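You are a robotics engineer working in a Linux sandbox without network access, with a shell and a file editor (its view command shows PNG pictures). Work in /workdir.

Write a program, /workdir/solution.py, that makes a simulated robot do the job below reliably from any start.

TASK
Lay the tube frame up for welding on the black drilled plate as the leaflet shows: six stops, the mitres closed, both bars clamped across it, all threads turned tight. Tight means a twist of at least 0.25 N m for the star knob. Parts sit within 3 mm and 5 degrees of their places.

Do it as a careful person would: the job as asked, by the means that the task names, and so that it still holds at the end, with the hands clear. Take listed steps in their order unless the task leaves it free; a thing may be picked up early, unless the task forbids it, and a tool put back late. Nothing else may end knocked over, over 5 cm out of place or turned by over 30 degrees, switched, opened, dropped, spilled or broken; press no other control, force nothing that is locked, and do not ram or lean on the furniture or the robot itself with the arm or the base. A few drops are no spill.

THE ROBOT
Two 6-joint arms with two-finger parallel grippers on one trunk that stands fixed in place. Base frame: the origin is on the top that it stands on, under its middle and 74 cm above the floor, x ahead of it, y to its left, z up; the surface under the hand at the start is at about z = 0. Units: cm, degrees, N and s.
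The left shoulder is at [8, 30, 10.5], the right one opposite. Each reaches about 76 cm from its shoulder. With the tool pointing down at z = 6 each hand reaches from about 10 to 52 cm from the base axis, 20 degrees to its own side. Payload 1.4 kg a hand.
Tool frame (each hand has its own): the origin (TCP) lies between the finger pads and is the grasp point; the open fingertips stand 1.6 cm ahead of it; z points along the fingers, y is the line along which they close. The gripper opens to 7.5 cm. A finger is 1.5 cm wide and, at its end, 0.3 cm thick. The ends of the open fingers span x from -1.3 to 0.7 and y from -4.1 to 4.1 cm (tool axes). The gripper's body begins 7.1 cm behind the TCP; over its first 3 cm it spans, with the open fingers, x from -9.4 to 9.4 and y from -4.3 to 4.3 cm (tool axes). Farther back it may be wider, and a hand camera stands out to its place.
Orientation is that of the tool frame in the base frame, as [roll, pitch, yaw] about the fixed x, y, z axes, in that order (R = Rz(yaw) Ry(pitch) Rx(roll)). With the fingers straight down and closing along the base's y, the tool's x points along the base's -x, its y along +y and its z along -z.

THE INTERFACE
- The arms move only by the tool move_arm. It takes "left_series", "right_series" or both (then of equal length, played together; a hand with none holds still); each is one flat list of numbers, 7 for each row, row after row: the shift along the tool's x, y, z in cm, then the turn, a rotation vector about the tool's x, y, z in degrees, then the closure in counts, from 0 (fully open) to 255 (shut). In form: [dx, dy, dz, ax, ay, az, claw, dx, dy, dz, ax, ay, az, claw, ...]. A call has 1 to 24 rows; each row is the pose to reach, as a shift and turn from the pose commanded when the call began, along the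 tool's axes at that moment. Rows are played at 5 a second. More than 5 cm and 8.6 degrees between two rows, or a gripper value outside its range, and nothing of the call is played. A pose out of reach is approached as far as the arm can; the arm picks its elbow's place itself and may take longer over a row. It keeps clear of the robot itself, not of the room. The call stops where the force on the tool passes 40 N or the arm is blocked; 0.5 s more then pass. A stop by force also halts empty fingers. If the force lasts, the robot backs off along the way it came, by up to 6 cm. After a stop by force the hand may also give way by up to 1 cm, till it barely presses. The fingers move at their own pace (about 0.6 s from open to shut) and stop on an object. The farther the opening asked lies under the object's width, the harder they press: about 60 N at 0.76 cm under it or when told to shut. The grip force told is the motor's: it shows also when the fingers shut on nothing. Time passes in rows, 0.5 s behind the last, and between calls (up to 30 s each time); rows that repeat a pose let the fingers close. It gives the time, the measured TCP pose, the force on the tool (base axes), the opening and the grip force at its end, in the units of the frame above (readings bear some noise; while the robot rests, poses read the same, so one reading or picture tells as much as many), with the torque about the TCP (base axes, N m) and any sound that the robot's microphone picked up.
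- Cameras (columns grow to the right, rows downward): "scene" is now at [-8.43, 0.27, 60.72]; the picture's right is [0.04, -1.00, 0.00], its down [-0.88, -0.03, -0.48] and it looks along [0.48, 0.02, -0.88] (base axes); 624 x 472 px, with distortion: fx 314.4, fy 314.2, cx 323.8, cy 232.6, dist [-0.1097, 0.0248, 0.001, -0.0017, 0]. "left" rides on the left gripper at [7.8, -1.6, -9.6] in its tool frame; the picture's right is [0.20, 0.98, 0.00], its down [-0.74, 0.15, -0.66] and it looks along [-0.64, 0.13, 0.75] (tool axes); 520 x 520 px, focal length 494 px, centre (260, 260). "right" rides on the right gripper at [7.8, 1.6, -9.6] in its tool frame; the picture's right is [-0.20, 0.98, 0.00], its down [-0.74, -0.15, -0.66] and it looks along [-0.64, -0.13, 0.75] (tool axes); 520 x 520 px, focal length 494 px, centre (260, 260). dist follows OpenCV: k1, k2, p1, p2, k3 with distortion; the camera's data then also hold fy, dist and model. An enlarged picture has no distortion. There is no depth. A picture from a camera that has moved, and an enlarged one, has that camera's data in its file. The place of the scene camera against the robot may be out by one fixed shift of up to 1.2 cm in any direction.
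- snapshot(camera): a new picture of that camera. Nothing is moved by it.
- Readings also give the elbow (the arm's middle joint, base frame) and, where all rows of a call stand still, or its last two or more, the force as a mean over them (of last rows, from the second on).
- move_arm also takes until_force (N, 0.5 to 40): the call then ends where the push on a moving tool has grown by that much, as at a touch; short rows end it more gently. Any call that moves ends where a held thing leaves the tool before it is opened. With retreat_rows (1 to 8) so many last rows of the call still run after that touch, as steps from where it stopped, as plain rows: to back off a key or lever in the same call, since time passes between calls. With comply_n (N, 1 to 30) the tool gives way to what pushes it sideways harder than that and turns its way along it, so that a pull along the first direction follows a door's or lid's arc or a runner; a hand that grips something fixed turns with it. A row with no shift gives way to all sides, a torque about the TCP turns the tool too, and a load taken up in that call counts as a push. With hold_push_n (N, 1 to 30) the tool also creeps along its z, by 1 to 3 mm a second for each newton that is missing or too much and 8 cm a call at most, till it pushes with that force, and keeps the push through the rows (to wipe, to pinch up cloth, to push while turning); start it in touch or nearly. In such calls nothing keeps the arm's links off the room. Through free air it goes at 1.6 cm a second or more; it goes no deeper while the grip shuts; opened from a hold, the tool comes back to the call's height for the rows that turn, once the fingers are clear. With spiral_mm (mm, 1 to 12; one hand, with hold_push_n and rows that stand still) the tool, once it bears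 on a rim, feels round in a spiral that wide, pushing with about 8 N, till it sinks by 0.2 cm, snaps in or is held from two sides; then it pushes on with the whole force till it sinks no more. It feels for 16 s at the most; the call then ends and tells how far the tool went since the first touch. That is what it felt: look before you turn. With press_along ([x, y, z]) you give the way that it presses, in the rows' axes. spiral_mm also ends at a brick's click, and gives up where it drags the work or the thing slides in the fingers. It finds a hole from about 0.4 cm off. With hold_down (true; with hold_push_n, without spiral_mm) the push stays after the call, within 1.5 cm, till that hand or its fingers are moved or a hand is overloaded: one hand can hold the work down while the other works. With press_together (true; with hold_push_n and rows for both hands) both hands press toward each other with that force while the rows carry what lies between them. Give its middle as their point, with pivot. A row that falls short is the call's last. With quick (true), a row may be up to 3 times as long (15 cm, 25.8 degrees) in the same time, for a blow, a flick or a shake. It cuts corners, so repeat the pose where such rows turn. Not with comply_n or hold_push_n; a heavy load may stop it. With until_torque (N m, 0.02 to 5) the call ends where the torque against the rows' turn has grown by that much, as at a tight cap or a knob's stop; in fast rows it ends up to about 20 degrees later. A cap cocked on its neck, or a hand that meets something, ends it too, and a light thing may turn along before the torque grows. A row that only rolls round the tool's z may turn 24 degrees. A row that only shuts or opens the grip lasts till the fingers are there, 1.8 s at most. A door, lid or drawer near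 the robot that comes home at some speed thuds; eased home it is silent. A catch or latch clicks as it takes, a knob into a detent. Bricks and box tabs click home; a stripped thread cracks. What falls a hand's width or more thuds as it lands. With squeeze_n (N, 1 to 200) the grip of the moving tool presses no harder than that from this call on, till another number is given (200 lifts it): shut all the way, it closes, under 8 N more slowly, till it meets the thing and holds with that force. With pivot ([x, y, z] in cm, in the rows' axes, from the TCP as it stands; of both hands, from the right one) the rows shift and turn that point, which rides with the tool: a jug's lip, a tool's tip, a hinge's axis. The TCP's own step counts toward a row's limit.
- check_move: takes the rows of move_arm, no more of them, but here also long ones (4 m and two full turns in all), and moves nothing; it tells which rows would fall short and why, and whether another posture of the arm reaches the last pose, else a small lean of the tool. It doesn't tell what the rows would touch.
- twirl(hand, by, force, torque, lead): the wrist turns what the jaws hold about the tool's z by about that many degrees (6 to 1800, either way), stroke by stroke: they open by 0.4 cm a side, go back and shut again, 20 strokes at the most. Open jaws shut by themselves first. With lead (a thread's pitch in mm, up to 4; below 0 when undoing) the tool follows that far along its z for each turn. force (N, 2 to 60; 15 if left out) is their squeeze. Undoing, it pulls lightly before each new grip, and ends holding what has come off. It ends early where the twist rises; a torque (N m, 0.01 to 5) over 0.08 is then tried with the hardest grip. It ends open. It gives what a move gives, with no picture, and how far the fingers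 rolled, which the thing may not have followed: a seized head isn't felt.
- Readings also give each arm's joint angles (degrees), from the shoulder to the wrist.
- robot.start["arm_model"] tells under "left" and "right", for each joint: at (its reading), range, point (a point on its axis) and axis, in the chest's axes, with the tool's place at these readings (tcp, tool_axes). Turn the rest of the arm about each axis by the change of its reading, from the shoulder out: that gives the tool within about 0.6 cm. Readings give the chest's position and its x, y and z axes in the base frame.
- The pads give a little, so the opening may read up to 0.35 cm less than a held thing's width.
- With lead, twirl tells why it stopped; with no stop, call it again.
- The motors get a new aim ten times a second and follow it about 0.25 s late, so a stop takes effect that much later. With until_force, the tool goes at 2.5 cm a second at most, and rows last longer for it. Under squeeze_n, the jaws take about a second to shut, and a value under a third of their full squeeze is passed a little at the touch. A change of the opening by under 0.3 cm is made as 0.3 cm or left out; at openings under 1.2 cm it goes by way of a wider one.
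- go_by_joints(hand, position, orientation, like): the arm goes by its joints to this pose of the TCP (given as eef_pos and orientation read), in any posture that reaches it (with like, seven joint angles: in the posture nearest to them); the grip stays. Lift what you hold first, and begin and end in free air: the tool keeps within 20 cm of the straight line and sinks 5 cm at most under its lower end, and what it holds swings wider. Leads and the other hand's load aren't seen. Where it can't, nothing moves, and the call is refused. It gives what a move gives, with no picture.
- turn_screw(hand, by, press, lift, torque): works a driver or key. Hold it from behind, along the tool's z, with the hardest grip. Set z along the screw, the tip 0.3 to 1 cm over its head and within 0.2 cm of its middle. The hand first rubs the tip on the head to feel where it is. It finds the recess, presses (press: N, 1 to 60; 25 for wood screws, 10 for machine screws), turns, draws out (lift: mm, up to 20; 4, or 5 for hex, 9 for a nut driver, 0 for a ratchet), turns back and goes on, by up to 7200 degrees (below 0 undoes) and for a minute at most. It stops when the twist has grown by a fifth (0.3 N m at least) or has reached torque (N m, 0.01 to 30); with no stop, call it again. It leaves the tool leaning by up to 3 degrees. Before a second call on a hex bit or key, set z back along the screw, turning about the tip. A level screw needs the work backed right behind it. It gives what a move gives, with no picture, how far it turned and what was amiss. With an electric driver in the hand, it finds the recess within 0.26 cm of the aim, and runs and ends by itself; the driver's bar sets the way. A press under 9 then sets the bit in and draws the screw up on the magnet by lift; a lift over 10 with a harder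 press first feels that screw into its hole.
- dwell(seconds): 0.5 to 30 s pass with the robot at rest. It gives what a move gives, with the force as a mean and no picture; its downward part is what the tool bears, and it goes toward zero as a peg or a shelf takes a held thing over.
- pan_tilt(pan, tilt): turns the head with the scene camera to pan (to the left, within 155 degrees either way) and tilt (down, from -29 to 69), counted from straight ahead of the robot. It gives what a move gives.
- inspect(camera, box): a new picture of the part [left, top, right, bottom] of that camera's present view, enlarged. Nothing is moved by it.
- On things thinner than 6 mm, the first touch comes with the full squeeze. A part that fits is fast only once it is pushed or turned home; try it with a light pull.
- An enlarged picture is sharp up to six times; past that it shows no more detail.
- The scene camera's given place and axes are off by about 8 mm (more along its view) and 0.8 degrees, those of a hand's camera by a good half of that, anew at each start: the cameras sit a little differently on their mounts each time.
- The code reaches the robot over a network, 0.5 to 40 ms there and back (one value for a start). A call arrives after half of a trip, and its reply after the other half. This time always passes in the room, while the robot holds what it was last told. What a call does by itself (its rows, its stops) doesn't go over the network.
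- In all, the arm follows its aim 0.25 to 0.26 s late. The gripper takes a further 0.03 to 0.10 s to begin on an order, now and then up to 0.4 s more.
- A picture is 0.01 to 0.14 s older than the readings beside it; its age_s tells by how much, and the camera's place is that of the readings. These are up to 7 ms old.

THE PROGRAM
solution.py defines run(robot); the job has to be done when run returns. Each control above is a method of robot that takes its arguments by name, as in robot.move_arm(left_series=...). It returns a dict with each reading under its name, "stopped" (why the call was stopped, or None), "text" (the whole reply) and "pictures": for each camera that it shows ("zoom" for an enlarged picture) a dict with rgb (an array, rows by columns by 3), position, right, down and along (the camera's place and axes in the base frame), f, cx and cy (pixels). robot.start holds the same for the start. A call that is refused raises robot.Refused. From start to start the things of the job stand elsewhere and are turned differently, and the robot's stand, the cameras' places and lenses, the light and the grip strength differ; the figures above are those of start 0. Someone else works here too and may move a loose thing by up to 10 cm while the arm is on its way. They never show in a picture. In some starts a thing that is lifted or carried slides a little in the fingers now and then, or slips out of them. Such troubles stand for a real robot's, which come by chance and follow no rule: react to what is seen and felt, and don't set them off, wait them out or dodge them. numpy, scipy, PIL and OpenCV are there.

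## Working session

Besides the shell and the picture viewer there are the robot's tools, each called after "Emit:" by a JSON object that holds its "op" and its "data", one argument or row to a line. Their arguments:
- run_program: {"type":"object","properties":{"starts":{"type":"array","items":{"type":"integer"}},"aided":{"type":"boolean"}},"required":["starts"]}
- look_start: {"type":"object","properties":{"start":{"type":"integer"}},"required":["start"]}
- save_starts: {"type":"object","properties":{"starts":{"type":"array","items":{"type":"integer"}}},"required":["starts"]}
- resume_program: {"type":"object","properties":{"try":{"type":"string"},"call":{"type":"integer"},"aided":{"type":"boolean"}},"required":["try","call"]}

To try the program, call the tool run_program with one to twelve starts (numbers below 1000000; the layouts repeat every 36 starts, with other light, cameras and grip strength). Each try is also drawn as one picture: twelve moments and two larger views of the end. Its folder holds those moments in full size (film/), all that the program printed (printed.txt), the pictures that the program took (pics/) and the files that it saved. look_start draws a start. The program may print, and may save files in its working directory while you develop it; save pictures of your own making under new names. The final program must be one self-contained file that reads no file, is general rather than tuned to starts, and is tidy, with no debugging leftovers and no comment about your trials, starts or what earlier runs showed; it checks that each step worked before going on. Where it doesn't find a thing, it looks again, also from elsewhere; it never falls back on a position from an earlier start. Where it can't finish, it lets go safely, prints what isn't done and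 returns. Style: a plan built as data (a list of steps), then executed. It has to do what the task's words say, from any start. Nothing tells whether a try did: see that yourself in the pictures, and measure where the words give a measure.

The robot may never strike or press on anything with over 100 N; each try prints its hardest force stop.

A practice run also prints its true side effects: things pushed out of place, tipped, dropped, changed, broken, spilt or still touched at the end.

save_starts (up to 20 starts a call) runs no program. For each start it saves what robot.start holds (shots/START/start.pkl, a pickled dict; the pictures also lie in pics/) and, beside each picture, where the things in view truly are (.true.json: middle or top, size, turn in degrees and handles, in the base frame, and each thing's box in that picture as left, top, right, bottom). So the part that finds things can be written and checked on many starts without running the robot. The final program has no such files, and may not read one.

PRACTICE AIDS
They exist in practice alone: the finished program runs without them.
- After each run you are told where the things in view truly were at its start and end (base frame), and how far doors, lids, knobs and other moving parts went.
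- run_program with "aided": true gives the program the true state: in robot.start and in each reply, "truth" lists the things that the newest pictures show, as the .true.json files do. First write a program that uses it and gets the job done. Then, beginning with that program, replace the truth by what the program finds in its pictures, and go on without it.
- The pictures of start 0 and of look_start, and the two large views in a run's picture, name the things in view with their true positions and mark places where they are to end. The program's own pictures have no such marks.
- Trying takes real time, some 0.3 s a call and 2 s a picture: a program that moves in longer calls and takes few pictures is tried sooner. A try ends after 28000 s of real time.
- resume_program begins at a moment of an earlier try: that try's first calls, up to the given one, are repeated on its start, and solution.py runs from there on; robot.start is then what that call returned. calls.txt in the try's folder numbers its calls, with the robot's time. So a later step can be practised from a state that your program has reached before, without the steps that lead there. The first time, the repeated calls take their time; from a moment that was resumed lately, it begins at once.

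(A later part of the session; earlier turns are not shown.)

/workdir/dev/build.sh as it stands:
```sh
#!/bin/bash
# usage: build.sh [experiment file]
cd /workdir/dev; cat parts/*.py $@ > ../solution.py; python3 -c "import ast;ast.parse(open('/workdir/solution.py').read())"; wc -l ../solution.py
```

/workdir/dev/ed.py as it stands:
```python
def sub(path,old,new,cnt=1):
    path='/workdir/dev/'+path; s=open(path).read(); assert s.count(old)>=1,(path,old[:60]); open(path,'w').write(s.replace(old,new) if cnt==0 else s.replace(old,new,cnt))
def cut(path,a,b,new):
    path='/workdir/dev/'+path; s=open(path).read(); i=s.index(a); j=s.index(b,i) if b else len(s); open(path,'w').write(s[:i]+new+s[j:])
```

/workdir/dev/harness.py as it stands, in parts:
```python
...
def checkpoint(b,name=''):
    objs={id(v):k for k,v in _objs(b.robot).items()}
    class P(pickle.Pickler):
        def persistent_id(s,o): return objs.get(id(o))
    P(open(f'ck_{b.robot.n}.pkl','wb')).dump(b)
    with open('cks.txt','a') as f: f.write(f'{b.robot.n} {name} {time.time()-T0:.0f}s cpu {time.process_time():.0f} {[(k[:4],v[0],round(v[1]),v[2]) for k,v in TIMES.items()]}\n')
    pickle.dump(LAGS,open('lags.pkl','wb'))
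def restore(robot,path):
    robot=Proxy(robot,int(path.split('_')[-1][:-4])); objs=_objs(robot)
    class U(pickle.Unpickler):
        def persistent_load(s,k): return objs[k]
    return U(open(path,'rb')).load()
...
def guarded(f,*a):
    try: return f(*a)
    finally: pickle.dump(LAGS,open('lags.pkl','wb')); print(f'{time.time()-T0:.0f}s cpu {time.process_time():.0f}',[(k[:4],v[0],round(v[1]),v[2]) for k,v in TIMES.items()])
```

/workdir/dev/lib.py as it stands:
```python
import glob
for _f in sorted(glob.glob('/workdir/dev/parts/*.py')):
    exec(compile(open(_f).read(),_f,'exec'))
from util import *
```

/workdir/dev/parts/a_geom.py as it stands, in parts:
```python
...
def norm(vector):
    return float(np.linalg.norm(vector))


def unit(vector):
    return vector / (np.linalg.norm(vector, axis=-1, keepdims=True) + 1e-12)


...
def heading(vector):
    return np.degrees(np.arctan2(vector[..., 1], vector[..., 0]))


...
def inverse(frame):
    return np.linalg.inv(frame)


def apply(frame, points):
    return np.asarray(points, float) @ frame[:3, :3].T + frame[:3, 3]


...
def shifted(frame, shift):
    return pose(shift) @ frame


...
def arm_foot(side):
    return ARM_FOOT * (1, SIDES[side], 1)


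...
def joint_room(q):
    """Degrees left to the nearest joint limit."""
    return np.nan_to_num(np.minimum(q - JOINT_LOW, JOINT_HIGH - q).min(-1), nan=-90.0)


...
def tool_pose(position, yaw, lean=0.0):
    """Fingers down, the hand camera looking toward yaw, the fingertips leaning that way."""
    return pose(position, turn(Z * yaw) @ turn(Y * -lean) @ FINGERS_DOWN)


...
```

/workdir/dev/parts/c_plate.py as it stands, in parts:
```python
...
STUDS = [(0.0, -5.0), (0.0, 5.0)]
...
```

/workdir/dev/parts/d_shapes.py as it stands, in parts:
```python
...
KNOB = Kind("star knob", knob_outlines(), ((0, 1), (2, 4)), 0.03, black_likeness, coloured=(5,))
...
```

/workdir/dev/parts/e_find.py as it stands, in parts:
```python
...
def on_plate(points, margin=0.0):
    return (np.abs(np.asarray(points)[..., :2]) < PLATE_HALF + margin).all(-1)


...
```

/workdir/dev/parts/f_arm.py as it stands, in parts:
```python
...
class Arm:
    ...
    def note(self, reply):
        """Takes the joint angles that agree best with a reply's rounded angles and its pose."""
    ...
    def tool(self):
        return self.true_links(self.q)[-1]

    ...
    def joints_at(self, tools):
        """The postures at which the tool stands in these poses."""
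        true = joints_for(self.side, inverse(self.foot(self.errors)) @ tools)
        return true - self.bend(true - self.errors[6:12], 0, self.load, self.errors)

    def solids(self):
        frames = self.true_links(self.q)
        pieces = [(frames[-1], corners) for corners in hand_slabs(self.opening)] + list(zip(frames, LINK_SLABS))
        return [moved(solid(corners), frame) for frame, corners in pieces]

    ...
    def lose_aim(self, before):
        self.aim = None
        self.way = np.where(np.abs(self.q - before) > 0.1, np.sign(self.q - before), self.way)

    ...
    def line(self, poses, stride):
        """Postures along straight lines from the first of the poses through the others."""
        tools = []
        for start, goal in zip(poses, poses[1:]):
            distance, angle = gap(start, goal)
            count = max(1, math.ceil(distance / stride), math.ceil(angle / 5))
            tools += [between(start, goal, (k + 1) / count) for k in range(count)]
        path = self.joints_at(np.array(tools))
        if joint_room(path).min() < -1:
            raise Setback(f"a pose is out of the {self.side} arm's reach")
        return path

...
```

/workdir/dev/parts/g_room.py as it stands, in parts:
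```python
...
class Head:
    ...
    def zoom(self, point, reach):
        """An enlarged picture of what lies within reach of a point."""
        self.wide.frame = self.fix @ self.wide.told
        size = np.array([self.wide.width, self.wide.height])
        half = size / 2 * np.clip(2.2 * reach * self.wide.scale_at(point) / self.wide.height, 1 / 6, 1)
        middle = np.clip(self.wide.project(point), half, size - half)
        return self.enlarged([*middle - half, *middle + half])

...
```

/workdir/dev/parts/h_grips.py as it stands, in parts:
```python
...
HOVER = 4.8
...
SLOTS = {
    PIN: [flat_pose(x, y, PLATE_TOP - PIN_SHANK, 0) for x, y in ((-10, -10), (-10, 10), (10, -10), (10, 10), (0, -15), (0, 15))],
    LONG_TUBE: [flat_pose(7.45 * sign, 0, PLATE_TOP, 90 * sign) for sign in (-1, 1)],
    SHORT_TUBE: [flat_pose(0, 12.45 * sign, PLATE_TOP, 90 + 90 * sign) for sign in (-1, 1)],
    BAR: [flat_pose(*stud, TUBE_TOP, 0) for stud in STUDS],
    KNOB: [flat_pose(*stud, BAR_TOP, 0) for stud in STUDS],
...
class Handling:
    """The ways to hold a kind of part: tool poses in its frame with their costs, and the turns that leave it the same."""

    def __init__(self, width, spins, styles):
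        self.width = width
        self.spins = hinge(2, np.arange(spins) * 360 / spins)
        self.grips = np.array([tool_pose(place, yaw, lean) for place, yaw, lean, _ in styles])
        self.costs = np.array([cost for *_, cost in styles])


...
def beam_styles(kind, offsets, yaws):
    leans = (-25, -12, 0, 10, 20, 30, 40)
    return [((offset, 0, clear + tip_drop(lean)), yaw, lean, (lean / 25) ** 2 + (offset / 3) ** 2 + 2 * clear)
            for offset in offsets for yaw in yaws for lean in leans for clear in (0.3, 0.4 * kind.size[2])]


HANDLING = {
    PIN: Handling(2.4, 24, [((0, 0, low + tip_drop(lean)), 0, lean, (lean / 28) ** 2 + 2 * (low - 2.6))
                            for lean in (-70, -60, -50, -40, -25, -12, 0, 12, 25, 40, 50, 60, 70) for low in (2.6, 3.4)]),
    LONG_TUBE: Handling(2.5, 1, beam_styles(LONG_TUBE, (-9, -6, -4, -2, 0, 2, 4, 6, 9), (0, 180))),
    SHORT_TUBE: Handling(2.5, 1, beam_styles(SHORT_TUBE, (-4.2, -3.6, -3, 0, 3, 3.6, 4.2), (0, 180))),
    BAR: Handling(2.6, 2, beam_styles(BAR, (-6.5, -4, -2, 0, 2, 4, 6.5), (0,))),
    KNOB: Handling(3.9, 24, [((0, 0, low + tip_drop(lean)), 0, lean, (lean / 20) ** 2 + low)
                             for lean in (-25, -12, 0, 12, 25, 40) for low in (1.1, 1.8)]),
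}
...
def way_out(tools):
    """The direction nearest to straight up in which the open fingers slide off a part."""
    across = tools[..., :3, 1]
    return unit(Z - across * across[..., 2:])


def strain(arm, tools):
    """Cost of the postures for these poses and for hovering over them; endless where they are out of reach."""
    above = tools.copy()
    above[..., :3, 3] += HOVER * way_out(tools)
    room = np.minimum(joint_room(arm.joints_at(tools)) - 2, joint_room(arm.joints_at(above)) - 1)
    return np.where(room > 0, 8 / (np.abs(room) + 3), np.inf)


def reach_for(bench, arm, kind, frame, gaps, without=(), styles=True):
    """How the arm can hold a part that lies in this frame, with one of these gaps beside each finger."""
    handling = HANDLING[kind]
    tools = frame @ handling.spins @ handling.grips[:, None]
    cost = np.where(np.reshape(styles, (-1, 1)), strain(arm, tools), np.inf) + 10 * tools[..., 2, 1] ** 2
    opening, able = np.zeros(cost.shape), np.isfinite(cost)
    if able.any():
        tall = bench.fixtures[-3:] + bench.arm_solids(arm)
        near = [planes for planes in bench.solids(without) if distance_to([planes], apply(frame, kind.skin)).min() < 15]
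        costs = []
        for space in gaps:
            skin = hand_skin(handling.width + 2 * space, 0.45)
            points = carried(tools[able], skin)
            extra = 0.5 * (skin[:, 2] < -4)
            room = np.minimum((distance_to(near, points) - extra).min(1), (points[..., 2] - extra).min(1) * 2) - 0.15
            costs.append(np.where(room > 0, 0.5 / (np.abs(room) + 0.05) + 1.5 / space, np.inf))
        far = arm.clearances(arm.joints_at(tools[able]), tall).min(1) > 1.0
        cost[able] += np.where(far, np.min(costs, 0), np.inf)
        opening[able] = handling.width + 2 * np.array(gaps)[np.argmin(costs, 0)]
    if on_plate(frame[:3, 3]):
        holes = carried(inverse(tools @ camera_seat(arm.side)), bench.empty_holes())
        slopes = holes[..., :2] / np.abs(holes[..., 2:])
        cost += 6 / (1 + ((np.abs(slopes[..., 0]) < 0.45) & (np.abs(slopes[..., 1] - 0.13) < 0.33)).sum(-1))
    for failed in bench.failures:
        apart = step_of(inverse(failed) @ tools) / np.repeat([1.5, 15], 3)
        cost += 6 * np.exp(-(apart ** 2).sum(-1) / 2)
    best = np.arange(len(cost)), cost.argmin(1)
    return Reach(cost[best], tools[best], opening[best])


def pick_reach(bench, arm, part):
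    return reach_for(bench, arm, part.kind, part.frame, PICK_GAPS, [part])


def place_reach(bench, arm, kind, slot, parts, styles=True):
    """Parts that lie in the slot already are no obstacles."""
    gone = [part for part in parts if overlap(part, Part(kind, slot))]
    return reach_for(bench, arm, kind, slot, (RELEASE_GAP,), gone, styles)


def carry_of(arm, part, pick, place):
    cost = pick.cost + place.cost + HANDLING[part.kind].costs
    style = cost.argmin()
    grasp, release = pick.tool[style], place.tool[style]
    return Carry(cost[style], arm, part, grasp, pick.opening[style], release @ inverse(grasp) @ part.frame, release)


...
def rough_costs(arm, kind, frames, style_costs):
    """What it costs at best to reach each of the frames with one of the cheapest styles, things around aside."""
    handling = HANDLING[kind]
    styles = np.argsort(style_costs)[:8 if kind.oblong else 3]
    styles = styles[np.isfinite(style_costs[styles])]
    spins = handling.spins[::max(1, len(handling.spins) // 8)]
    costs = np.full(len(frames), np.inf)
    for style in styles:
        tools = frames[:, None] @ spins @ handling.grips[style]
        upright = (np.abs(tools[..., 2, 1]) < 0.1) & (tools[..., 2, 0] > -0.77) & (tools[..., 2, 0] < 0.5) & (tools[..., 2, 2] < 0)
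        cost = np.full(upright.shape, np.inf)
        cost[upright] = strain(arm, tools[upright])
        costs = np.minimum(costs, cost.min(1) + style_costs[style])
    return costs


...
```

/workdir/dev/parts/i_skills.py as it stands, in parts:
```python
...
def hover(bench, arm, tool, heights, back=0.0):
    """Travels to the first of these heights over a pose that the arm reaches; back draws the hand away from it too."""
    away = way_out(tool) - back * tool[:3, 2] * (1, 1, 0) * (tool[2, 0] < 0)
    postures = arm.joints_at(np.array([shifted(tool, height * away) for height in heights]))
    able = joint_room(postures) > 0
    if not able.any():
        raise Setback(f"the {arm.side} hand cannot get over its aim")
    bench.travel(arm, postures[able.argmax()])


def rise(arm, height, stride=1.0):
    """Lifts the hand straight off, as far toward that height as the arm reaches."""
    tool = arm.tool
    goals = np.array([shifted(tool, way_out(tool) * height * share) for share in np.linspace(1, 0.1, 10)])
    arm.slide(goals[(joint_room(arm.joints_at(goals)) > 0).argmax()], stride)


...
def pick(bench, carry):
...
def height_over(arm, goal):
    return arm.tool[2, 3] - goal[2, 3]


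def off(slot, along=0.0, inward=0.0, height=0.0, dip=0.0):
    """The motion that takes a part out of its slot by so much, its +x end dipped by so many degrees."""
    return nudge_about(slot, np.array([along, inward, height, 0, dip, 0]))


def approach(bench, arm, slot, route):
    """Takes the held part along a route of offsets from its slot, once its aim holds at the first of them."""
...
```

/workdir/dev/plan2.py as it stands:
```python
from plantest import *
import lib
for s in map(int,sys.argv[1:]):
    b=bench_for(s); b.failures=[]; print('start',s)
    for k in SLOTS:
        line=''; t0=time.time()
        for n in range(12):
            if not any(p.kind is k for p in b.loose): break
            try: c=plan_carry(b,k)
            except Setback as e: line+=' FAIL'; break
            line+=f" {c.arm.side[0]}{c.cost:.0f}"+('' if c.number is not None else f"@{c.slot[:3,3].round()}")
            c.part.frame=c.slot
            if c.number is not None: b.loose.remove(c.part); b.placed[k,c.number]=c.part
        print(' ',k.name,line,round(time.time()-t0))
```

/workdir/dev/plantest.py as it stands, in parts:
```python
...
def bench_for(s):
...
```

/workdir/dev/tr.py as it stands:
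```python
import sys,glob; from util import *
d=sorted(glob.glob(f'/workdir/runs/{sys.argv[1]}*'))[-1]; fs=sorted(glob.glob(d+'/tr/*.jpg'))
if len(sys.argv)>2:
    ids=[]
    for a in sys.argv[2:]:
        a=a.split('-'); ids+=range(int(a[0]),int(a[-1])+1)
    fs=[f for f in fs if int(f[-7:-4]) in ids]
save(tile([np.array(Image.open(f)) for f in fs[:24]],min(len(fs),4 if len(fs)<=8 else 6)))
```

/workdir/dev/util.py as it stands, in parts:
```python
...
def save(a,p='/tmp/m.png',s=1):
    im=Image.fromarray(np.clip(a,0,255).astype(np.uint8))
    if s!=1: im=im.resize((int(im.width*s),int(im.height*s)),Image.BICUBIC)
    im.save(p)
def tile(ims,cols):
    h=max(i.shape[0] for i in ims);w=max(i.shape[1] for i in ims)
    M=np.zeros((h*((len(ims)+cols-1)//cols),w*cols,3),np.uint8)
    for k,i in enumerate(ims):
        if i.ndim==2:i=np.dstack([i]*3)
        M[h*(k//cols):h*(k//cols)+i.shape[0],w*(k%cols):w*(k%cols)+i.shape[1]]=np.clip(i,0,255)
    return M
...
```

```bash
cd /workdir/dev; grep -v '^holes\|^refind\|^miss\|^grip' ../runs/021_start0/trace.txt | cut -c1-150; cat ../runs/021_start0/cks.txt | cut -c1-40
```

```text
carry long tube left 0 9.96 [ 5.89 30.59 -0.03] [-7.45  0.    4.5 ] [ 12.   3. 124.  35.  -1.  -7.] [-55.  -2. 117.  49. -10. -33.] 4.50
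load long t m0.48 s0.84 c0.86 v0.27 #3 [-0.21 -0.02 -0.06 -0.13 -0.59  0.74]
ends long t m0.83 s1.00 c1.00 v0.38 #4 #5 1.00 [-0.54  0.04 -0.06  0.16  0.03 -0.1 ]
load long t m0.59 s0.87 c0.83 v0.29 #6 [-0.04  0.01  0.02  0.01  0.45 -0.25]
ends long t m0.82 s1.00 c1.00 v0.38 #7 #8 1.00 [-0.01  0.02 -0.11  0.21 -0.07  0.12]
aim [ 0.09 -0.01 -0.14] [ 0.06 -0.05 -0.17  0.2  -0.14 -0.16]
enter [-0.02  0.03 -0.04] [-0.6, 0.8, -2.9]
load long t m0.63 s0.97 c0.84 v0.24 #9 [ 0.04 -0.01 -0.04 -0.01 -0.1   0.03]
ends long t m0.75 s1.00 c0.97 v0.24 #10 #11 1.00 [-0.04  0.06 -0.01  0.03  0.09 -0.29]
settle [ 0.09  0.02 -0.1 ] [-0.34 -0.47 -0.06]
load long t m0.66 s1.00 c0.82 v0.24 #12 [ 0.08 -0.   -0.04 -0.05 -0.14  0.06]
ends long t m0.75 s1.00 c0.97 v0.24 #13 #14 1.00 [ 0.13  0.03 -0.05  0.04 -0.07 -0.07]
settle [ 0.07  0.12 -0.02] [ 0.   -0.32  0.25]
push 0.00 [ 0.29 -0.04  0.18] [-0.37 -0.47 -0.  ]
push 0.30 [ 0.19 -0.05  0.14] [-0.3  -0.26  0.09]
push 0.60 [ 0.16 -0.08  0.14] [-0.19 -0.35  0.09]
push 0.90 [ 0.13 -0.06  0.14] [-0.22 -0.26  0.13]
push 1.20 [ 0.12 -0.07  0.15] [-0.18 -0.31  0.17]
push 1.50 [ 0.13 -0.08  0.15] [-0.19 -0.31  0.23]
push 1.80 [ 0.11 -0.11  0.14] [-0.2  -0.31  0.32]
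measure long t m0.76 s0.94 c0.94 v0.34 #15 #16 #17 [-7.53 -0.15  4.44] -90.27 0.45
carry long tube left None 19.86 [-1.22 23.69 -0.04] [-23.14  45.89   0.  ] [ -0.   5. 124.  52.   2.   7.] [ 99. -10. 137.  53.   3. 102.] 4.50
load long t m0.44 s0.97 c0.48 v0.26 #20 [-0.02 -0.01 -0.11  0.03 -0.1   0.41]
carry long tube left 1 9.86 [-23.14  45.89   0.  ] [7.45 0.   4.5 ] [ 84.  -8. 133.  52.  -6. -63.] [-40.  28.  80.  66.  -6. -49.] 4.50
load long t m0.66 s0.95 c0.97 v0.31 #23 [ 0.04 -0.02 -0.18 -0.27 -0.01  0.17]
ends long t m0.66 s0.84 c0.99 v0.47 #24 #25 0.83 [ 0.2  -0.12 -0.03 -0.22  0.03 -0.11]
load long t m0.67 s0.97 c0.96 v0.30 #26 [-0.01 -0.01 -0.01 -0.03 -0.24  0.07]
ends long t m0.78 s0.95 c0.97 v0.47 #27 #28 0.90 [ 0.02 -0.12 -0.03 -0.22 -0.01 -0.1 ]
aim [-0.06 -0.07  0.  ] [ 0.12 -0.28  0.39 -0.3  -0.06 -0.05]
enter [0.08 0.04 0.01] [-1.1, -1.0, -3.7]
load long t m0.63 s0.97 c0.96 v0.22 #29 [ 0.02 -0.01 -0.02 -0.02 -0.15 -0.04]
ends long t m0.73 s0.96 c0.94 v0.28 #30 #31 0.96 [-0.02 -0.07 -0.04 -0.07 -0.11 -0.13]
settle [ 0.02 -0.02 -0.08] [ 0.02 -0.35  0.09]
push 0.00 [-0.2   0.16  0.06] [ 0.33 -0.07 -0.13]
push 0.30 [-0.12  0.13  0.1 ] [ 0.38 -0.03 -0.2 ]
push 0.60 [-0.1   0.13  0.1 ] [ 0.32 -0.   -0.1 ]
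push 0.90 [-0.11  0.1   0.1 ] [ 0.33  0.09 -0.05]
push 1.20 [-0.08  0.1   0.12] [ 0.31  0.03 -0.07]
push 1.50 [-0.07  0.11  0.11] [ 0.32  0.03 -0.09]
push 1.80 [-0.    0.18  0.15] [ 0.2  -0.07 -0.1 ]
measure long t m0.80 s0.99 c0.97 v0.34 #32 #33 #34 [7.61 0.01 4.46] 89.90 0.57
carry short tube left 1 11.46 [ 7.33 42.77 -0.01] [ 0.   12.45  4.5 ] [ 29.  21. 101.  40.  -6. -22.] [-25.  -2. 118.  47.  10.  25.] 4.50
load short  m0.69 s0.96 c1.00 v0.37 #37 [ 0.03 -0.03 -0.12 -0.24 -0.01  0.21]
load short  m0.67 s0.96 c1.00 v0.37 #38 [ 0.01 -0.   -0.01 -0.1   0.11  0.04]
aim [ 0.09  0.05 -0.12] [-0.01 -0.22 -0.02  0.04  0.04  0.18]
enter [ 0.05 -0.14  0.22] [2.7, -1.4, -1.6]
push 0.00 [ 0.09 -0.16  0.24] [ 0.21 -0.64  0.16]
push 0.30 [ 0.07 -0.15  0.08] [ 0.1  -0.28  0.2 ]
push 0.60 [ 0.08 -0.1  -0.01] [ 0.23 -0.04  0.09]
level [ 0.08 -0.17  0.15] [ 0.23 -0.16  0.06] [-0.7, -0.8, -1.2]
down [ 0.08  0.   -0.09] [-1.7, -0.3, 0.8]
load short  m0.50 s0.90 c0.98 v0.21 #39 [ 0.    0.    0.    0.01 -0.3   0.02]
push 0.00 [-0.    0.09  0.07] [-0.31  0.01 -0.4 ]
push 0.30 [ 0.12 -0.13  0.06] [ 0.18 -0.2  -0.36]
measure short  m0.71 s0.99 c0.96 v0.38 #40 #41 #42 [-0.1  12.22  4.49] -179.43 0.71
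carry short tube left 0 11.62 [-2.77 36.85 -0.04] [ -0.   -12.45   4.5 ] [ 29.  -3. 130.  38.  -8. -31.] [-56.  36.  67.  66.  18.  55.] 4.50
load short  m0.70 s0.98 c0.90 v0.38 #45 [-0.02 -0.   -0.03  0.08  0.1   0.25]
load short  m0.68 s0.96 c0.90 v0.36 #46 [ 0.02 -0.01 -0.02 -0.17 -0.04  0.09]
aim [ 0.03  0.05 -0.27] [ 0.04 -0.14 -0.33  0.23 -0.06 -0.21]
enter [0.37 0.16 0.01] [2.8, -2.6, -1.0]
push 0.00 [ 0.45  0.16 -0.02] [-0.46 -0.63 -0.21]
push 0.30 [0.37 0.12 0.04] [-0.45 -0.85 -0.27]
push 0.60 [0.37 0.11 0.03] [-0.32 -0.76 -0.32]
level [0.2  0.03 0.56] [ 0.1  -0.82 -0.15] [-1.3, 2.8, -1.3]
load short  m0.69 s0.98 c0.89 v0.35 #47 [ 0.05  0.01 -0.02 -0.03 -0.06 -0.11]
load short  m0.68 s0.96 c0.89 v0.36 #48 [-0.03 -0.    0.02  0.04  0.07  0.02]
aim [ 0.05 -0.22  0.24] [ 0.06 -0.32  0.29  0.03 -0.11 -0.26]
load short  m0.71 s1.00 c0.89 v0.36 #49 [ 0.03 -0.01 -0.02 -0.05 -0.17  0.14]
aim [ 0.02  0.16 -0.19] [-0.11 -0.37  0.18  0.09  0.1   0.08]
enter [0.23 0.15 0.3 ] [1.5, -1.7, -0.9]
push 0.00 [0.29 0.11 0.24] [-0.26 -0.69 -0.25]
push 0.30 [0.25 0.09 0.26] [-0.23 -0.7  -0.22]
push 0.60 [0.23 0.11 0.27] [-0.18 -0.87 -0.41]
push 0.90 [0.23 0.11 0.24] [-0.22 -0.86 -0.42]
push 1.20 [0.22 0.1  0.25] [-0.17 -0.81 -0.43]
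push 1.50 [0.2  0.1  0.08] [-0.28 -0.69 -0.4 ]
push 1.80 [0.2  0.1  0.09] [-0.35 -0.64 -0.34]
push 2.10 [0.2  0.09 0.06] [-0.52 -0.55 -0.25]
push 2.40 [0.2  0.07 0.11] [-0.45 -0.65 -0.28]
level [0.15 0.08 0.66] [ 0.24 -0.75 -0.19] [-0.8, 1.5, -1.8]
load short  m0.70 s0.98 c0.90 v0.36 #50 [-0.02  0.    0.02  0.05  0.12 -0.18]
load short  m0.68 s0.96 c0.92 v0.36 #51 [ 0.03 -0.   -0.01  0.05 -0.16  0.09]
aim [-0.12 -0.14  0.16] [-0.09 -0.41  0.57 -0.18  0.2   0.08]
load short  m0.69 s0.96 c0.93 v0.37 #52 [ 0.01 -0.   -0.01 -0.05 -0.05  0.06]
aim [-0.05  0.01 -0.  ] [-0.02 -0.32  0.36 -0.07 -0.07 -0.12]
enter [ 0.28  0.18 -0.15] [1.7, -1.7, -1.9]
push 0.00 [ 0.32  0.15 -0.09] [-0.08 -0.47 -0.08]
push 0.30 [ 0.25  0.12 -0.11] [-0.13 -0.33 -0.15]
push 0.60 [ 0.22  0.09 -0.06] [-0.15 -0.45 -0.21]
push 0.90 [ 0.21  0.08 -0.07] [-0.23 -0.3  -0.09]
push 1.20 [ 0.22  0.1  -0.02] [-0.16 -0.29 -0.2 ]
push 1.50 [0.15 0.1  0.1 ] [-0.18 -0.19 -0.5 ]
push 1.80 [0.13 0.08 0.14] [ 0.11 -0.43 -0.59]
push 2.10 [0.12 0.07 0.12] [-0.03 -0.45 -0.51]
push 2.40 [0.09 0.05 0.12] [-0.03 -0.38 -0.27]
push 2.70 [0.1  0.05 0.11] [-0.23 -0.25 -0.28]
push 3.00 [0.09 0.02 0.13] [-0.17 -0.32 -0.14]
push 3.30 [0.08 0.03 0.08] [-0.13 -0.29 -0.14]
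push 3.60 [0.08 0.04 0.05] [-0.19 -0.3  -0.13]
push 3.90 [0.07 0.05 0.  ] [-0.23 -0.27 -0.13]
push 4.20 [ 0.05  0.07 -0.07] [-0.29 -0.27 -0.07]
level [0.09 0.11 0.45] [ 0.21 -0.53  0.05] [1.5, -1.0, -0.5]
down [-0.05 -0.01 -0.07] [1.3, -2.8, 3.1]
load short  m0.66 s1.00 c1.00 v0.25 #53 [ 0.09 -0.01 -0.06 -0.22 -0.12  0.  ]
push 0.00 [-0.12 -0.17  0.1 ] [ 0.24 -0.09  0.1 ]
push 0.30 [-0.09 -0.14  0.08] [ 0.32 -0.01  0.21]
push 0.60 [-0.07 -0.13  0.11] [ 0.3  -0.06  0.17]
push 0.90 [-0.05 -0.02  0.09] [ 0.05  0.04 -0.02]
measure short  m0.56 s1.00 c0.99 v0.24 #54 #55 #56 [ -0.04 -12.43   4.45] 0.02 0.22
carry clamp bar right 0 16.30 [ -9.01 -42.63  -0.03] [ 0. -5.  7.] [-12.  25. 108.  70.  -6.  13.] [ 81.  11. 107.  55. -26. 106.] 4.60
load clamp  m0.59 s0.93 c1.00 v0.20 #59 [ 0.01 -0.03  0.01 -0.03  0.97 -0.1 ]
load clamp  m0.56 s0.89 c1.00 v0.19 #60 [-0.05  0.01 -0.03 -0.11  2.24 -0.11]
aim [ 0.04  0.01 -0.05] [-0.07 -0.08 -0.18  0.35  0.45  0.1 ]
enter [-0.07  0.02  0.03] [-0.3, -1.5, -1.2]
down [0.01 0.02 0.22] [-4.2, -0.3, 3.0]
measure clamp  m0.64 s0.87 c1.00 v0.43 #61 #62 #63 [ 0.02 -4.99  7.36] -0.46 1.41
carry clamp bar right 0 9.59 [ 0.02 -4.99  7.36] [-0. -5.  7.] [ 57.  20.  87.  59. -19. -50.] [ 56.  21.  86.  59. -18. -49.] 4.60
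load clamp  m0.73 s0.97 c0.98 v0.45 #66 [-0.21 -0.    0.06 -0.13  1.53 -0.11]
load clamp  m0.74 s1.00 c1.00 v0.44 #67 [ 0.03  0.01 -0.04 -0.06 -0.19 -0.13]
aim [ 0.04  0.   -0.03] [-0.13 -0.06 -0.07  0.06  0.27  0.17]
enter [-0.03  0.05  0.09] [0.2, 0.7, -1.2]
down [-0.04  0.01  0.04] [-0.2, 0.2, 3.4]
measure clamp  m0.63 s0.86 c0.97 v0.39 #68 #69 #70 [-0.17 -4.97  7.16] 0.65 0.76
252 long tube 91s cpu 7 [('move', 27, 64
305 long tube 218s cpu 13 [('move', 63, 
333 short tube 278s cpu 15 [('move', 83,
403 short tube 446s cpu 19 [('move', 139
451 clamp bar 558s cpu 26 [('move', 173,
```

```bash
cd /workdir/dev; python3 - <<'E'
import sys; sys.path.insert(0,'/workdir/dev')
from util import *
fs=sorted(glob.glob('/workdir/runs/021_start0/pics/*zoom.png'))
ims=[np.array(Image.open(f).resize((520,393))) for f in fs[-6:-4]+fs[-1:]]
ims+=[np.array(Image.open(f'/workdir/runs/021_start0/tr/{k:03d}.jpg').resize((520,520),Image.BICUBIC)) for k in (61,62,54)]
save(tile(ims,3))
E
```

```text
(no output)
```

View /tmp/m.png

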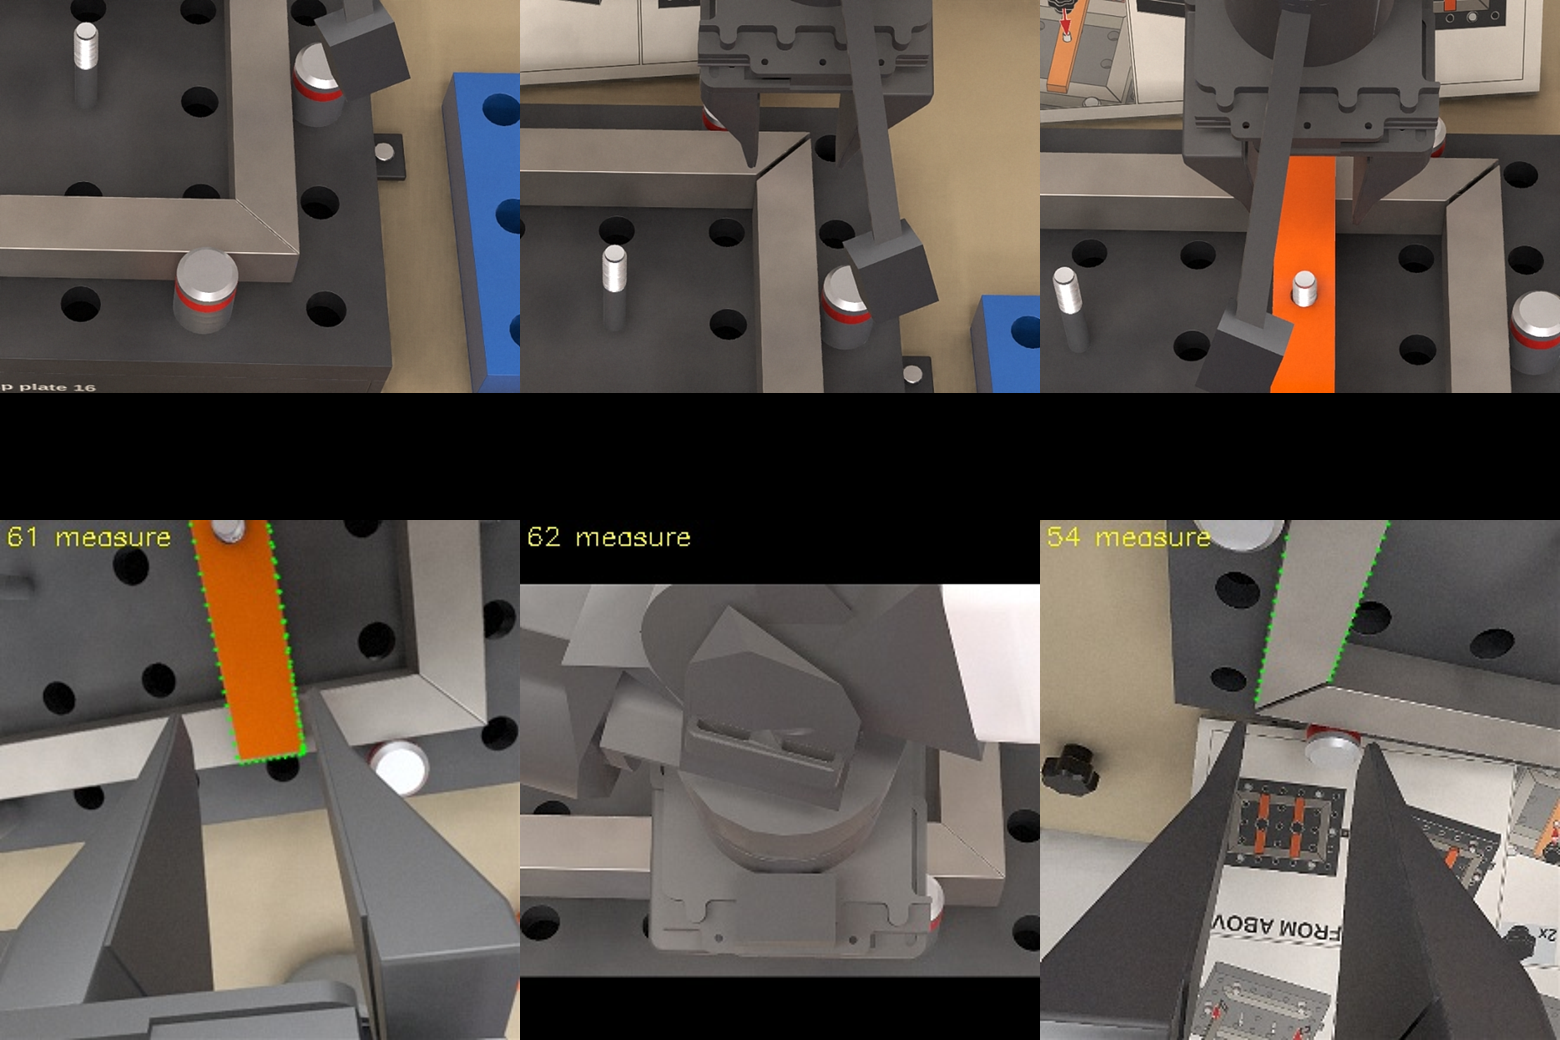

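```bash
cd /workdir/dev; cat > exp11.py <<'E'
def show(b,tag):
    r=b.robot.snapshot(camera='scene'); tr=[t for t in (r.get('truth') or []) if ('knob' in t['name'] or 'bar' in t['name']) and t['centre'][2]>5]
    a=b.arms['right']; print(tag,[(t['name'][:4],t['centre'],t['yaw'],t['tilt']) for t in tr],'tcp',a.tool[:3,3],a.q.round())
def main(robot):
    b=restore(robot,'/workdir/runs/021_start0/ck_451.pkl')
    parts=[p for p in b.loose if p.kind is KNOB]; a=b.arms['right']; slot=SLOTS[KNOB][0]
    up=np.array([abs(g[2,0])<0.01 for g in HANDLING[KNOB].grips])
    pl=place_reach(b,a,KNOB,slot,[],up)
    cs=[carry_of(a,p,pick_reach(b,a,p),pl) for p in parts]; print([c.cost for c in cs])
    c=min(cs,key=lambda c:c.cost)
    pick(b,c); hover(b,a,c.release,(6,HOVER)); checkpoint(b,'knob')
    goal=approach(b,a,slot,[off(slot,height=1.5),off(slot,height=0.5)]); print('height',height_over(a,goal),a.held.frame[:3,3]); show(b,'on'); checkpoint(b,'on')
    for by in (120,360,1800,1800):
        before=a.q; r=a.note(b.robot.twirl(hand='right',by=by,force=15,torque=0.4,lead=1.5)); a.lose_aim(before)
        print([l for l in r['text'].split('\n') if not l.startswith(('left_','chest','head'))],[k for k in r if not k.startswith(('left','right'))]); show(b,by)
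def run(robot): guarded(main,robot)
E
./build.sh harness.py exp11.py
```

```text
1927 ../solution.py
```

Emit:
{"op": "resume_program", "data": {
  "try": "021_start0",
  "call": 451,
  "aided": true
}}

```text
start 0: the program crashed; ended at 805 s after 9 calls; force stops 0; side effects: fx knob1 is still touched; picture: runs/022_start0/film.png
truly, at the start (base frame, cm): stop pin middle [38.0, -14.8, 2.7], turned -18.0 degrees; stop pin middle [37.7, -27.5, 2.7], turned 29.0 degrees; stop pin middle [10.0, 5.7, 2.7], turned 88.0 degrees; stop pin middle [50.9, -36.3, 2.7], turned 85.0 degrees; stop pin middle [44.1, -15.7, 2.7], turned 89.0 degrees; stop pin middle [24.1, -26.5, 2.7], turned 148.0 degrees; long mitred tube middle [28.3, 29.7, 1.3], turned 6.0 degrees; long mitred tube middle [35.4, 36.6, 1.3], turned 4.0 degrees; short mitred tube middle [26.8, 42.9, 1.3], turned -4.0 degrees; short mitred tube middle [36.9, 48.9, 1.3], turned -175.0 degrees; orange clamp bar middle [8.0, -14.3, 0.7], turned -132.0 degrees; orange clamp bar middle [20.6, -36.7, 0.7], turned -94.0 degrees; star knob middle [56.4, -20.0, 1.5], turned 64.0 degrees; frame leaflet middle [55.9, 11.0, 13.3], turned -84.0 degrees
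truly, at the end (base frame, cm): stop pin middle [39.5, -4.0, 5.0], turned 163.0 degrees; stop pin middle [19.5, -4.0, 5.0], turned 105.0 degrees; stop pin middle [29.5, 21.0, 5.0], turned 28.0 degrees; stop pin middle [39.5, 16.0, 5.0], turned 175.0 degrees; stop pin middle [29.5, -9.0, 5.0], turned -136.0 degrees; stop pin middle [19.5, 16.0, 5.0], turned -94.0 degrees; long mitred tube middle [37.1, 6.0, 5.8], turned 90.0 degrees; long mitred tube middle [21.9, 6.0, 5.8], turned -90.0 degrees; short mitred tube middle [29.3, -6.4, 5.8], turned 0.0 degrees; short mitred tube middle [29.5, 18.3, 5.8], turned 180.0 degrees; orange clamp bar middle [8.0, -14.3, 0.7], turned -132.0 degrees; orange clamp bar middle [29.5, 1.0, 7.7], turned 91.0 degrees; star knob middle [56.2, -19.8, 7.1], turned 64.0 degrees; frame leaflet middle [55.9, 11.0, 13.3], turned -84.0 degrees
[np.float64(inf), np.float64(inf)]
417s cpu 2 [('move', 7, 13, 49), ('snap', 2, 3, 0)]
Traceback (most recent call last):
  File "solution.py", line 1927, in run
    def run(robot): guarded(main,robot)
                    ~~~~~~~^^^^^^^^^^^^
  File "solution.py", line 1910, in guarded
    try: return f(*a)
                ~^^^^
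  File "solution.py", line 1922, in main
    pick(b,c); hover(b,a,c.release,(6,HOVER)); checkpoint(b,'knob')
               ~~~~~^^^^^^^^^^^^^^^^^^^^^^^^^
  File "solution.py", line 1547, in hover
    raise Setback(f"the {arm.side} hand cannot get over its aim")
<run_path>.Setback: the right hand cannot get over its aim
```

```bash
cd /workdir/dev; cat ../runs/022_start0/trace.txt | cut -c1-150; python3 tr.py 022
```

```text
refind star k m0.92 s0.92 c1.00 v1.00 #1 [ 0.09  0.06 -0.1 ]
refind star k m0.95 s0.95 c1.00 v1.00 #2 [-0.03 -0.01 -0.01]
miss [-0.    0.01 -0.01 -0.02  0.28  0.27]
grip 3.83 60.30
```

```bash
cd /workdir/dev; cat > /tmp/kn.py <<'E'
import sys; sys.path.insert(0,'/workdir/dev')
from plantest import *
for s in range(18):
    b=bench_for(s); line=f'{s} {inverse(b.base)[:2,3].round(0)} {heading(inverse(b.base)[:3,0]):.0f} '
    for k,side in ((0,'right'),(1,'right'),(0,'left'),(1,'left')):
        a=b.arms[side]; foot=apply(b.base,arm_foot(side)); P=np.array([*STUDS[k],0]); yaw0=heading(P-foot)
        line+=f' | {side[0]}{k} d{norm(P-foot):.0f}'
        for z in (11.1,12.6,14.5):
            ys=np.arange(-180,180,5); q=a.joints_at(np.array([tool_pose(P+Z*z,yaw0+y) for y in ys])); ok=joint_room(q)>0
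            line+=f' {ok.sum()*5}'
    print(line)
a=b.arms['right']
for d in (34,38,42,46,50):
    P=apply(b.base,arm_foot('right')+d*X)
    print(d,[a.joints_at(tool_pose(P+Z*z,heading(b.base[:3,0])+y)).round()[1:4] for z in (11.1,14.5) for y in (0,90,180)])
E
python3 /tmp/kn.py
```

```text
0 [29.  6.] 0  | r0 d39 245 170 80 | r1 d47 0 0 0 | l0 d37 245 245 140 | l1 d30 255 255 255
1 [35. 11.] 1  | r0 d47 0 0 0 | r1 d55 0 0 0 | l0 d38 245 245 110 | l1 d32 245 245 245
2 [35.  1.] 0  | r0 d39 245 180 80 | r1 d46 10 0 0 | l0 d44 70 20 0 | l1 d37 245 245 140
3 [ 36. -10.] 0  | r0 d34 245 245 245 | r1 d39 245 160 70 | l0 d54 0 0 0 | l1 d46 20 0 0
4 [35.  1.] -1  | r0 d39 245 180 80 | r1 d46 10 0 0 | l0 d44 70 20 0 | l1 d37 245 245 130
5 [34. -9.] -0  | r0 d32 245 245 245 | r1 d38 245 220 100 | l0 d52 0 0 0 | l1 d44 80 30 0
6 [35.  1.] 0  | r0 d39 245 180 80 | r1 d46 20 0 0 | l0 d45 40 0 0 | l1 d38 245 245 110
7 [34. 11.] 0  | r0 d46 30 0 0 | r1 d54 0 0 0 | l0 d37 245 245 130 | l1 d32 255 255 255
8 [35. -0.] -1  | r0 d38 245 245 110 | r1 d45 40 0 0 | l0 d46 30 0 0 | l1 d38 245 220 100
9 [35. -8.] 0  | r0 d33 245 245 245 | r1 d39 245 170 70 | l0 d52 0 0 0 | l1 d44 80 30 0
10 [35. 11.] -0  | r0 d46 10 0 0 | r1 d55 0 0 0 | l0 d37 245 245 130 | l1 d32 245 245 245
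11 [ 34. -29.] 0  | r0 d28 255 255 255 | r1 d29 255 255 255 | l0 d70 0 0 0 | l1 d61 0 0 0
12 [ 35. -29.] 0  | r0 d30 255 255 255 | r1 d30 255 255 255 | l0 d70 0 0 0 | l1 d61 0 0 0
13 [ 36. -29.] 0  | r0 d30 255 255 255 | r1 d30 255 255 255 | l0 d71 0 0 0 | l1 d62 0 0 0
14 [35.  2.] -0  | r0 d40 245 150 70 | r1 d47 0 0 0 | l0 d44 70 20 0 | l1 d37 245 245 140
15 [34. 22.] 0  | r0 d54 0 0 0 | r1 d63 0 0 0 | l0 d31 255 255 255 | l1 d28 255 255 255
16 [35. -8.] -0  | r0 d34 245 245 245 | r1 d40 245 140 60 | l0 d52 0 0 0 | l1 d44 70 20 0
17 [ 35. -20.] -1  | r0 d29 255 255 255 | r1 d33 245 245 245 | l0 d62 0 0 0 | l1 d53 0 0 0
34 [array([25., 76., 78.]), array([15., 89., 74.]), array([  5., 101.,  72.]), array([25., 67., 86.]), array([15., 81., 82.]), array([ 5., 94., 80.])]
38 [array([35., 60., 83.]), array([24., 77., 78.]), array([14., 91., 74.]), array([37., 48., 93.]), array([25., 68., 86.]), array([14., 83., 82.])]
42 [array([50., 34., 95.]), array([35., 61., 83.]), array([23., 79., 77.]), array([nan, nan, nan]), array([37., 49., 92.]), array([23., 70., 85.])]
46 [array([nan, nan, nan]), array([49., 36., 94.]), array([33., 64., 82.]), array([nan, nan, nan]), array([nan, nan, nan]), array([35., 53., 91.])]
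50 [array([nan, nan, nan]), array([nan, nan, nan]), array([46., 41., 91.]), array([nan, nan, nan]), array([nan, nan, nan]), array([nan, nan, nan])]
```

```bash
cd /workdir/dev; python3 - <<'E'
from ed import *
f='parts/f_arm.py'
sub(f,'''    def solids(self):''','''    def joints_near(self, tools):
        """The same, but where the reach ends the tool leans about its TCP as far as needed."""
        postures = self.joints_at(tools)
        axes = np.cross(unit((tools[:, :3, 3] - apply(self.base, arm_foot(self.side))) * (1, 1, 0)), Z)
        for lean in (2, -2, 4, -4, 7, -7, 10, -10, 14, -14):
            short = np.flatnonzero(joint_room(postures) < 0.5)
            if len(short):
                leaned = tools[short]
                leaned[:, :3, :3] = Rotation.from_rotvec(axes[short] * math.radians(lean)).as_matrix() @ leaned[:, :3, :3]
                leaned = self.joints_at(leaned)
                better = joint_room(leaned) >= 0.5
                postures[short[better]] = leaned[better]
        return postures

    def solids(self):''')
sub(f,"path = self.joints_at(np.array(tools))","path = self.joints_near(np.array(tools))")
f='parts/h_grips.py'
cut(f,'def strain','def reach_for','''def strain(arm, tools, straight):
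    """Cost of the postures for these poses, from which the hand must rise straight by so much and then to a hover."""
    def raised(poses, height):
        poses = poses.copy()
        poses[..., :3, 3] += height * way_out(poses)
        return poses

    room = joint_room(arm.joints_at(tools)) - 2
    able = room > 0
    if able.any():
        room[able] = np.minimum(room[able], joint_room(arm.joints_at(raised(tools[able], straight))) - 1)
        room[able] *= joint_room(arm.joints_near(raised(tools[able], HOVER + 0.5))) > 0
    return np.where(room > 0, 12 / (np.abs(room) + 3), np.inf)


''')
sub(f,'def reach_for(bench, arm, kind, frame, gaps, without=(), styles=True):','def reach_for(bench, arm, kind, frame, gaps, without=(), styles=True):')
sub(f,'strain(arm, tools), np.inf)','strain(arm, tools, straight), np.inf)')
sub(f,'''    tools = frame @ handling.spins @ handling.grips[:, None]
''','''    tools = frame @ handling.spins @ handling.grips[:, None]
    straight = handling.entry if on_plate(frame[:3, 3]) else 1.5
''')
sub(f,'strain(arm, tools[upright])','strain(arm, tools[upright], 1.5)')
sub(f,'''def __init__(self, width, spins, styles):
        self.width = width''','''def __init__(self, width, entry, spins, styles):
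        self.width, self.entry = width, entry''')
sub(f,'Handling(2.4, 24','Handling(2.4, 2.8, 24'); sub(f,'Handling(2.5, 1,','Handling(2.5, 3.8, 1,',0); sub(f,'Handling(2.6, 2,','Handling(2.6, 3.0, 2,'); sub(f,'Handling(3.9, 24','Handling(3.9, 1.6, 24')
sub(f,'for low in (1.1, 1.8)','for low in (0.7, 1.5)')
sub(f,'(offset / 3) ** 2','(offset / 2.4) ** 2')
f='parts/i_skills.py'
sub(f,'postures = arm.joints_at(np.array([shifted(tool, height * away)','postures = arm.joints_near(np.array([shifted(tool, height * away)')
sub(f,'joint_room(arm.joints_at(goals)) > 0','joint_room(arm.joints_near(goals)) > 0')
E
./build.sh harness.py exp11.py; python3 plan2.py 0 14
```

```text
1949 ../solution.py
start 0
  stop pin  l8 r8 r9 r9 r9 l10 26
  long tube  l10 l15 2
  short tube  l12 l12 1
  clamp bar  r9 r10 2
  star knob  r10 1
start 14
  stop pin  r8 l8 r8 l10 r10 17
  long tube  l11 r26 2
  short tube  l12 l13 1
  clamp bar  r11 r10 1
  star knob  r9 l10 2
```

Emit:
{"op": "resume_program", "data": {
  "try": "021_start0",
  "call": 451,
  "aided": true
}}

```text
start 0: the program ran to its end; ended at 1039 s after 23 calls; force stops 0; side effects: none; picture: runs/023_start0/film.png
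truly, at the start (base frame, cm): stop pin middle [38.0, -14.8, 2.7], turned -18.0 degrees; stop pin middle [37.7, -27.5, 2.7], turned 29.0 degrees; stop pin middle [10.0, 5.7, 2.7], turned 88.0 degrees; stop pin middle [50.9, -36.3, 2.7], turned 85.0 degrees; stop pin middle [44.1, -15.7, 2.7], turned 89.0 degrees; stop pin middle [24.1, -26.5, 2.7], turned 148.0 degrees; long mitred tube middle [28.3, 29.7, 1.3], turned 6.0 degrees; long mitred tube middle [35.4, 36.6, 1.3], turned 4.0 degrees; short mitred tube middle [26.8, 42.9, 1.3], turned -4.0 degrees; short mitred tube middle [36.9, 48.9, 1.3], turned -175.0 degrees; orange clamp bar middle [8.0, -14.3, 0.7], turned -132.0 degrees; orange clamp bar middle [20.6, -36.7, 0.7], turned -94.0 degrees; star knob middle [56.4, -20.0, 1.5], turned 64.0 degrees; frame leaflet middle [55.9, 11.0, 13.3], turned -84.0 degrees
truly, at the end (base frame, cm): stop pin middle [39.5, -4.0, 5.0], turned 163.0 degrees; stop pin middle [19.5, -4.0, 5.0], turned 105.0 degrees; stop pin middle [29.5, 21.0, 5.0], turned 28.0 degrees; stop pin middle [39.5, 16.0, 5.0], turned 175.0 degrees; stop pin middle [29.5, -9.0, 5.0], turned -136.0 degrees; stop pin middle [19.5, 16.0, 5.0], turned -94.0 degrees; long mitred tube middle [37.1, 6.0, 5.8], turned 90.0 degrees; long mitred tube middle [21.9, 6.0, 5.8], turned -90.0 degrees; short mitred tube middle [29.2, -6.6, 5.8], turned 0.0 degrees; short mitred tube middle [29.5, 18.3, 5.8], turned 180.0 degrees; orange clamp bar middle [8.0, -14.3, 0.7], turned -132.0 degrees; orange clamp bar middle [29.5, 1.0, 6.8], turned 23.0 degrees; star knob middle [29.5, 1.0, 10.7], turned 55.0 degrees; star knob middle [56.4, -20.0, 1.5], turned 64.0 degrees; frame leaflet middle [55.9, 11.0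, 13.3], turned -84.0 degrees
ening: 5.99', 'right_grasp_force: 0.0', 'right_joint angles: [53.7, 38.9, 0.0, 54.1, 85.2, 90.7, 2.2]', 'right_elbow: [17.0, -15.01, 31.02]', 'fingers rolled: 120.0', 'strokes: 2'] ['stopped', 'text', 't', 'chest position', 'chest axes', 'head pan, tilt', 'fingers rolled', 'strokes', 'truth', 'pictures']
120 [('oran', [29.5, 1.0, 7.7], 91.0, 0), ('star', [29.5, 1.0, 10.8], -179.0, 0)] tcp [-0.42 -4.77 11.15] [54. 39. 54. 85. -1. -2.]
['t: 895.9', 'right_eef_pos: [29.37, 1.75, 9.93]', 'right_orientation: [177.7, -0.6, 111.7]', 'right_force: [2.0, 1.2, 1.8]', 'right_mean force: [1.4, 1.45, 0.67]', 'right_moment: [-0.03, -0.02, 0.08]', 'right_opening: 7.5', 'right_grasp_force: 0.0', 'right_joint angles: [48.1, 20.2, 0.0, 86.7, 70.8, 90.5, 116.5]', 'right_elbow: [13.38, -21.7, 35.31]', 'fingers rolled: 101.0', 'strokes: 4'] ['stopped', 'text', 't', 'chest position', 'chest axes', 'head pan, tilt', 'fingers rolled', 'strokes', 'truth', 'pictures']
360 [('oran', [29.4, 1.0, 7.7], 44.0, 0), ('star', [29.5, 1.0, 10.7], 53.0, 0)] tcp [ 0.02 -5.07  9.46] [  48.   20.   87.   71.   -0. -116.]
['t: 965.0', 'right_eef_pos: [29.42, 1.58, 7.47]', 'right_orientation: [177.8, -0.9, 111.2]', 'right_force: [-0.6, -0.8, -0.3]', 'right_mean force: [-0.05, -0.09, 0.04]', 'right_moment: [0.01, 0.02, 0.1]', 'right_opening: 7.5', 'right_grasp_force: 0.2', 'right_joint angles: [47.8, 20.6, 0.0, 91.9, 65.2, 90.2, 116.5]', 'right_elbow: [13.58, -21.67, 35.2]', 'fingers rolled: 3.0', 'strokes: 3'] ['stopped', 'text', 't', 'chest position', 'chest axes', 'head pan, tilt', 'fingers rolled', 'strokes', 'truth', 'pictures']
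1800 [('oran', [29.5, 1.0, 6.8], 24.0, 8), ('star', [29.5, 1.0, 10.7], 54.0, 0)] tcp [ 0.09 -5.26  7.05] [  48.   21.   92.   65.   -0. -117.]
['t: 1039.1', 'right_eef_pos: [30.29, 1.78, 6.64]', 'right_orientation: [175.4, -0.9, 110.9]', 'right_force: [0.7, 0.4, 0.8]', 'right_mean force: [1.29, 0.3, 1.47]', 'right_moment: [-0.02, -0.05, 0.06]', 'right_opening: 7.46', 'right_grasp_force: 0.0', 'right_joint angles: [47.5, 20.4, 0.0, 94.1, 61.0, 91.2, 116.5]', 'right_elbow: [13.58, -21.67, 35.2]', 'fingers rolled: 3.0', 'strokes: 3'] ['stopped', 'text', 't', 'chest position', 'chest axes', 'head pan, tilt', 'fingers rolled', 'strokes', 'truth', 'pictures']
1800 [('oran', [29.5, 1.0, 6.8], 23.0, 8), ('star', [29.5, 1.0, 10.7], 55.0, 0)] tcp [ 0.93 -5.07  6.16] [  47.   20.   94.   61.   -1. -117.]
232s cpu 1 [('move', 10, 26, 101), ('snap', 9, 13, 0), ('twir', 4, 191, 0)]
```

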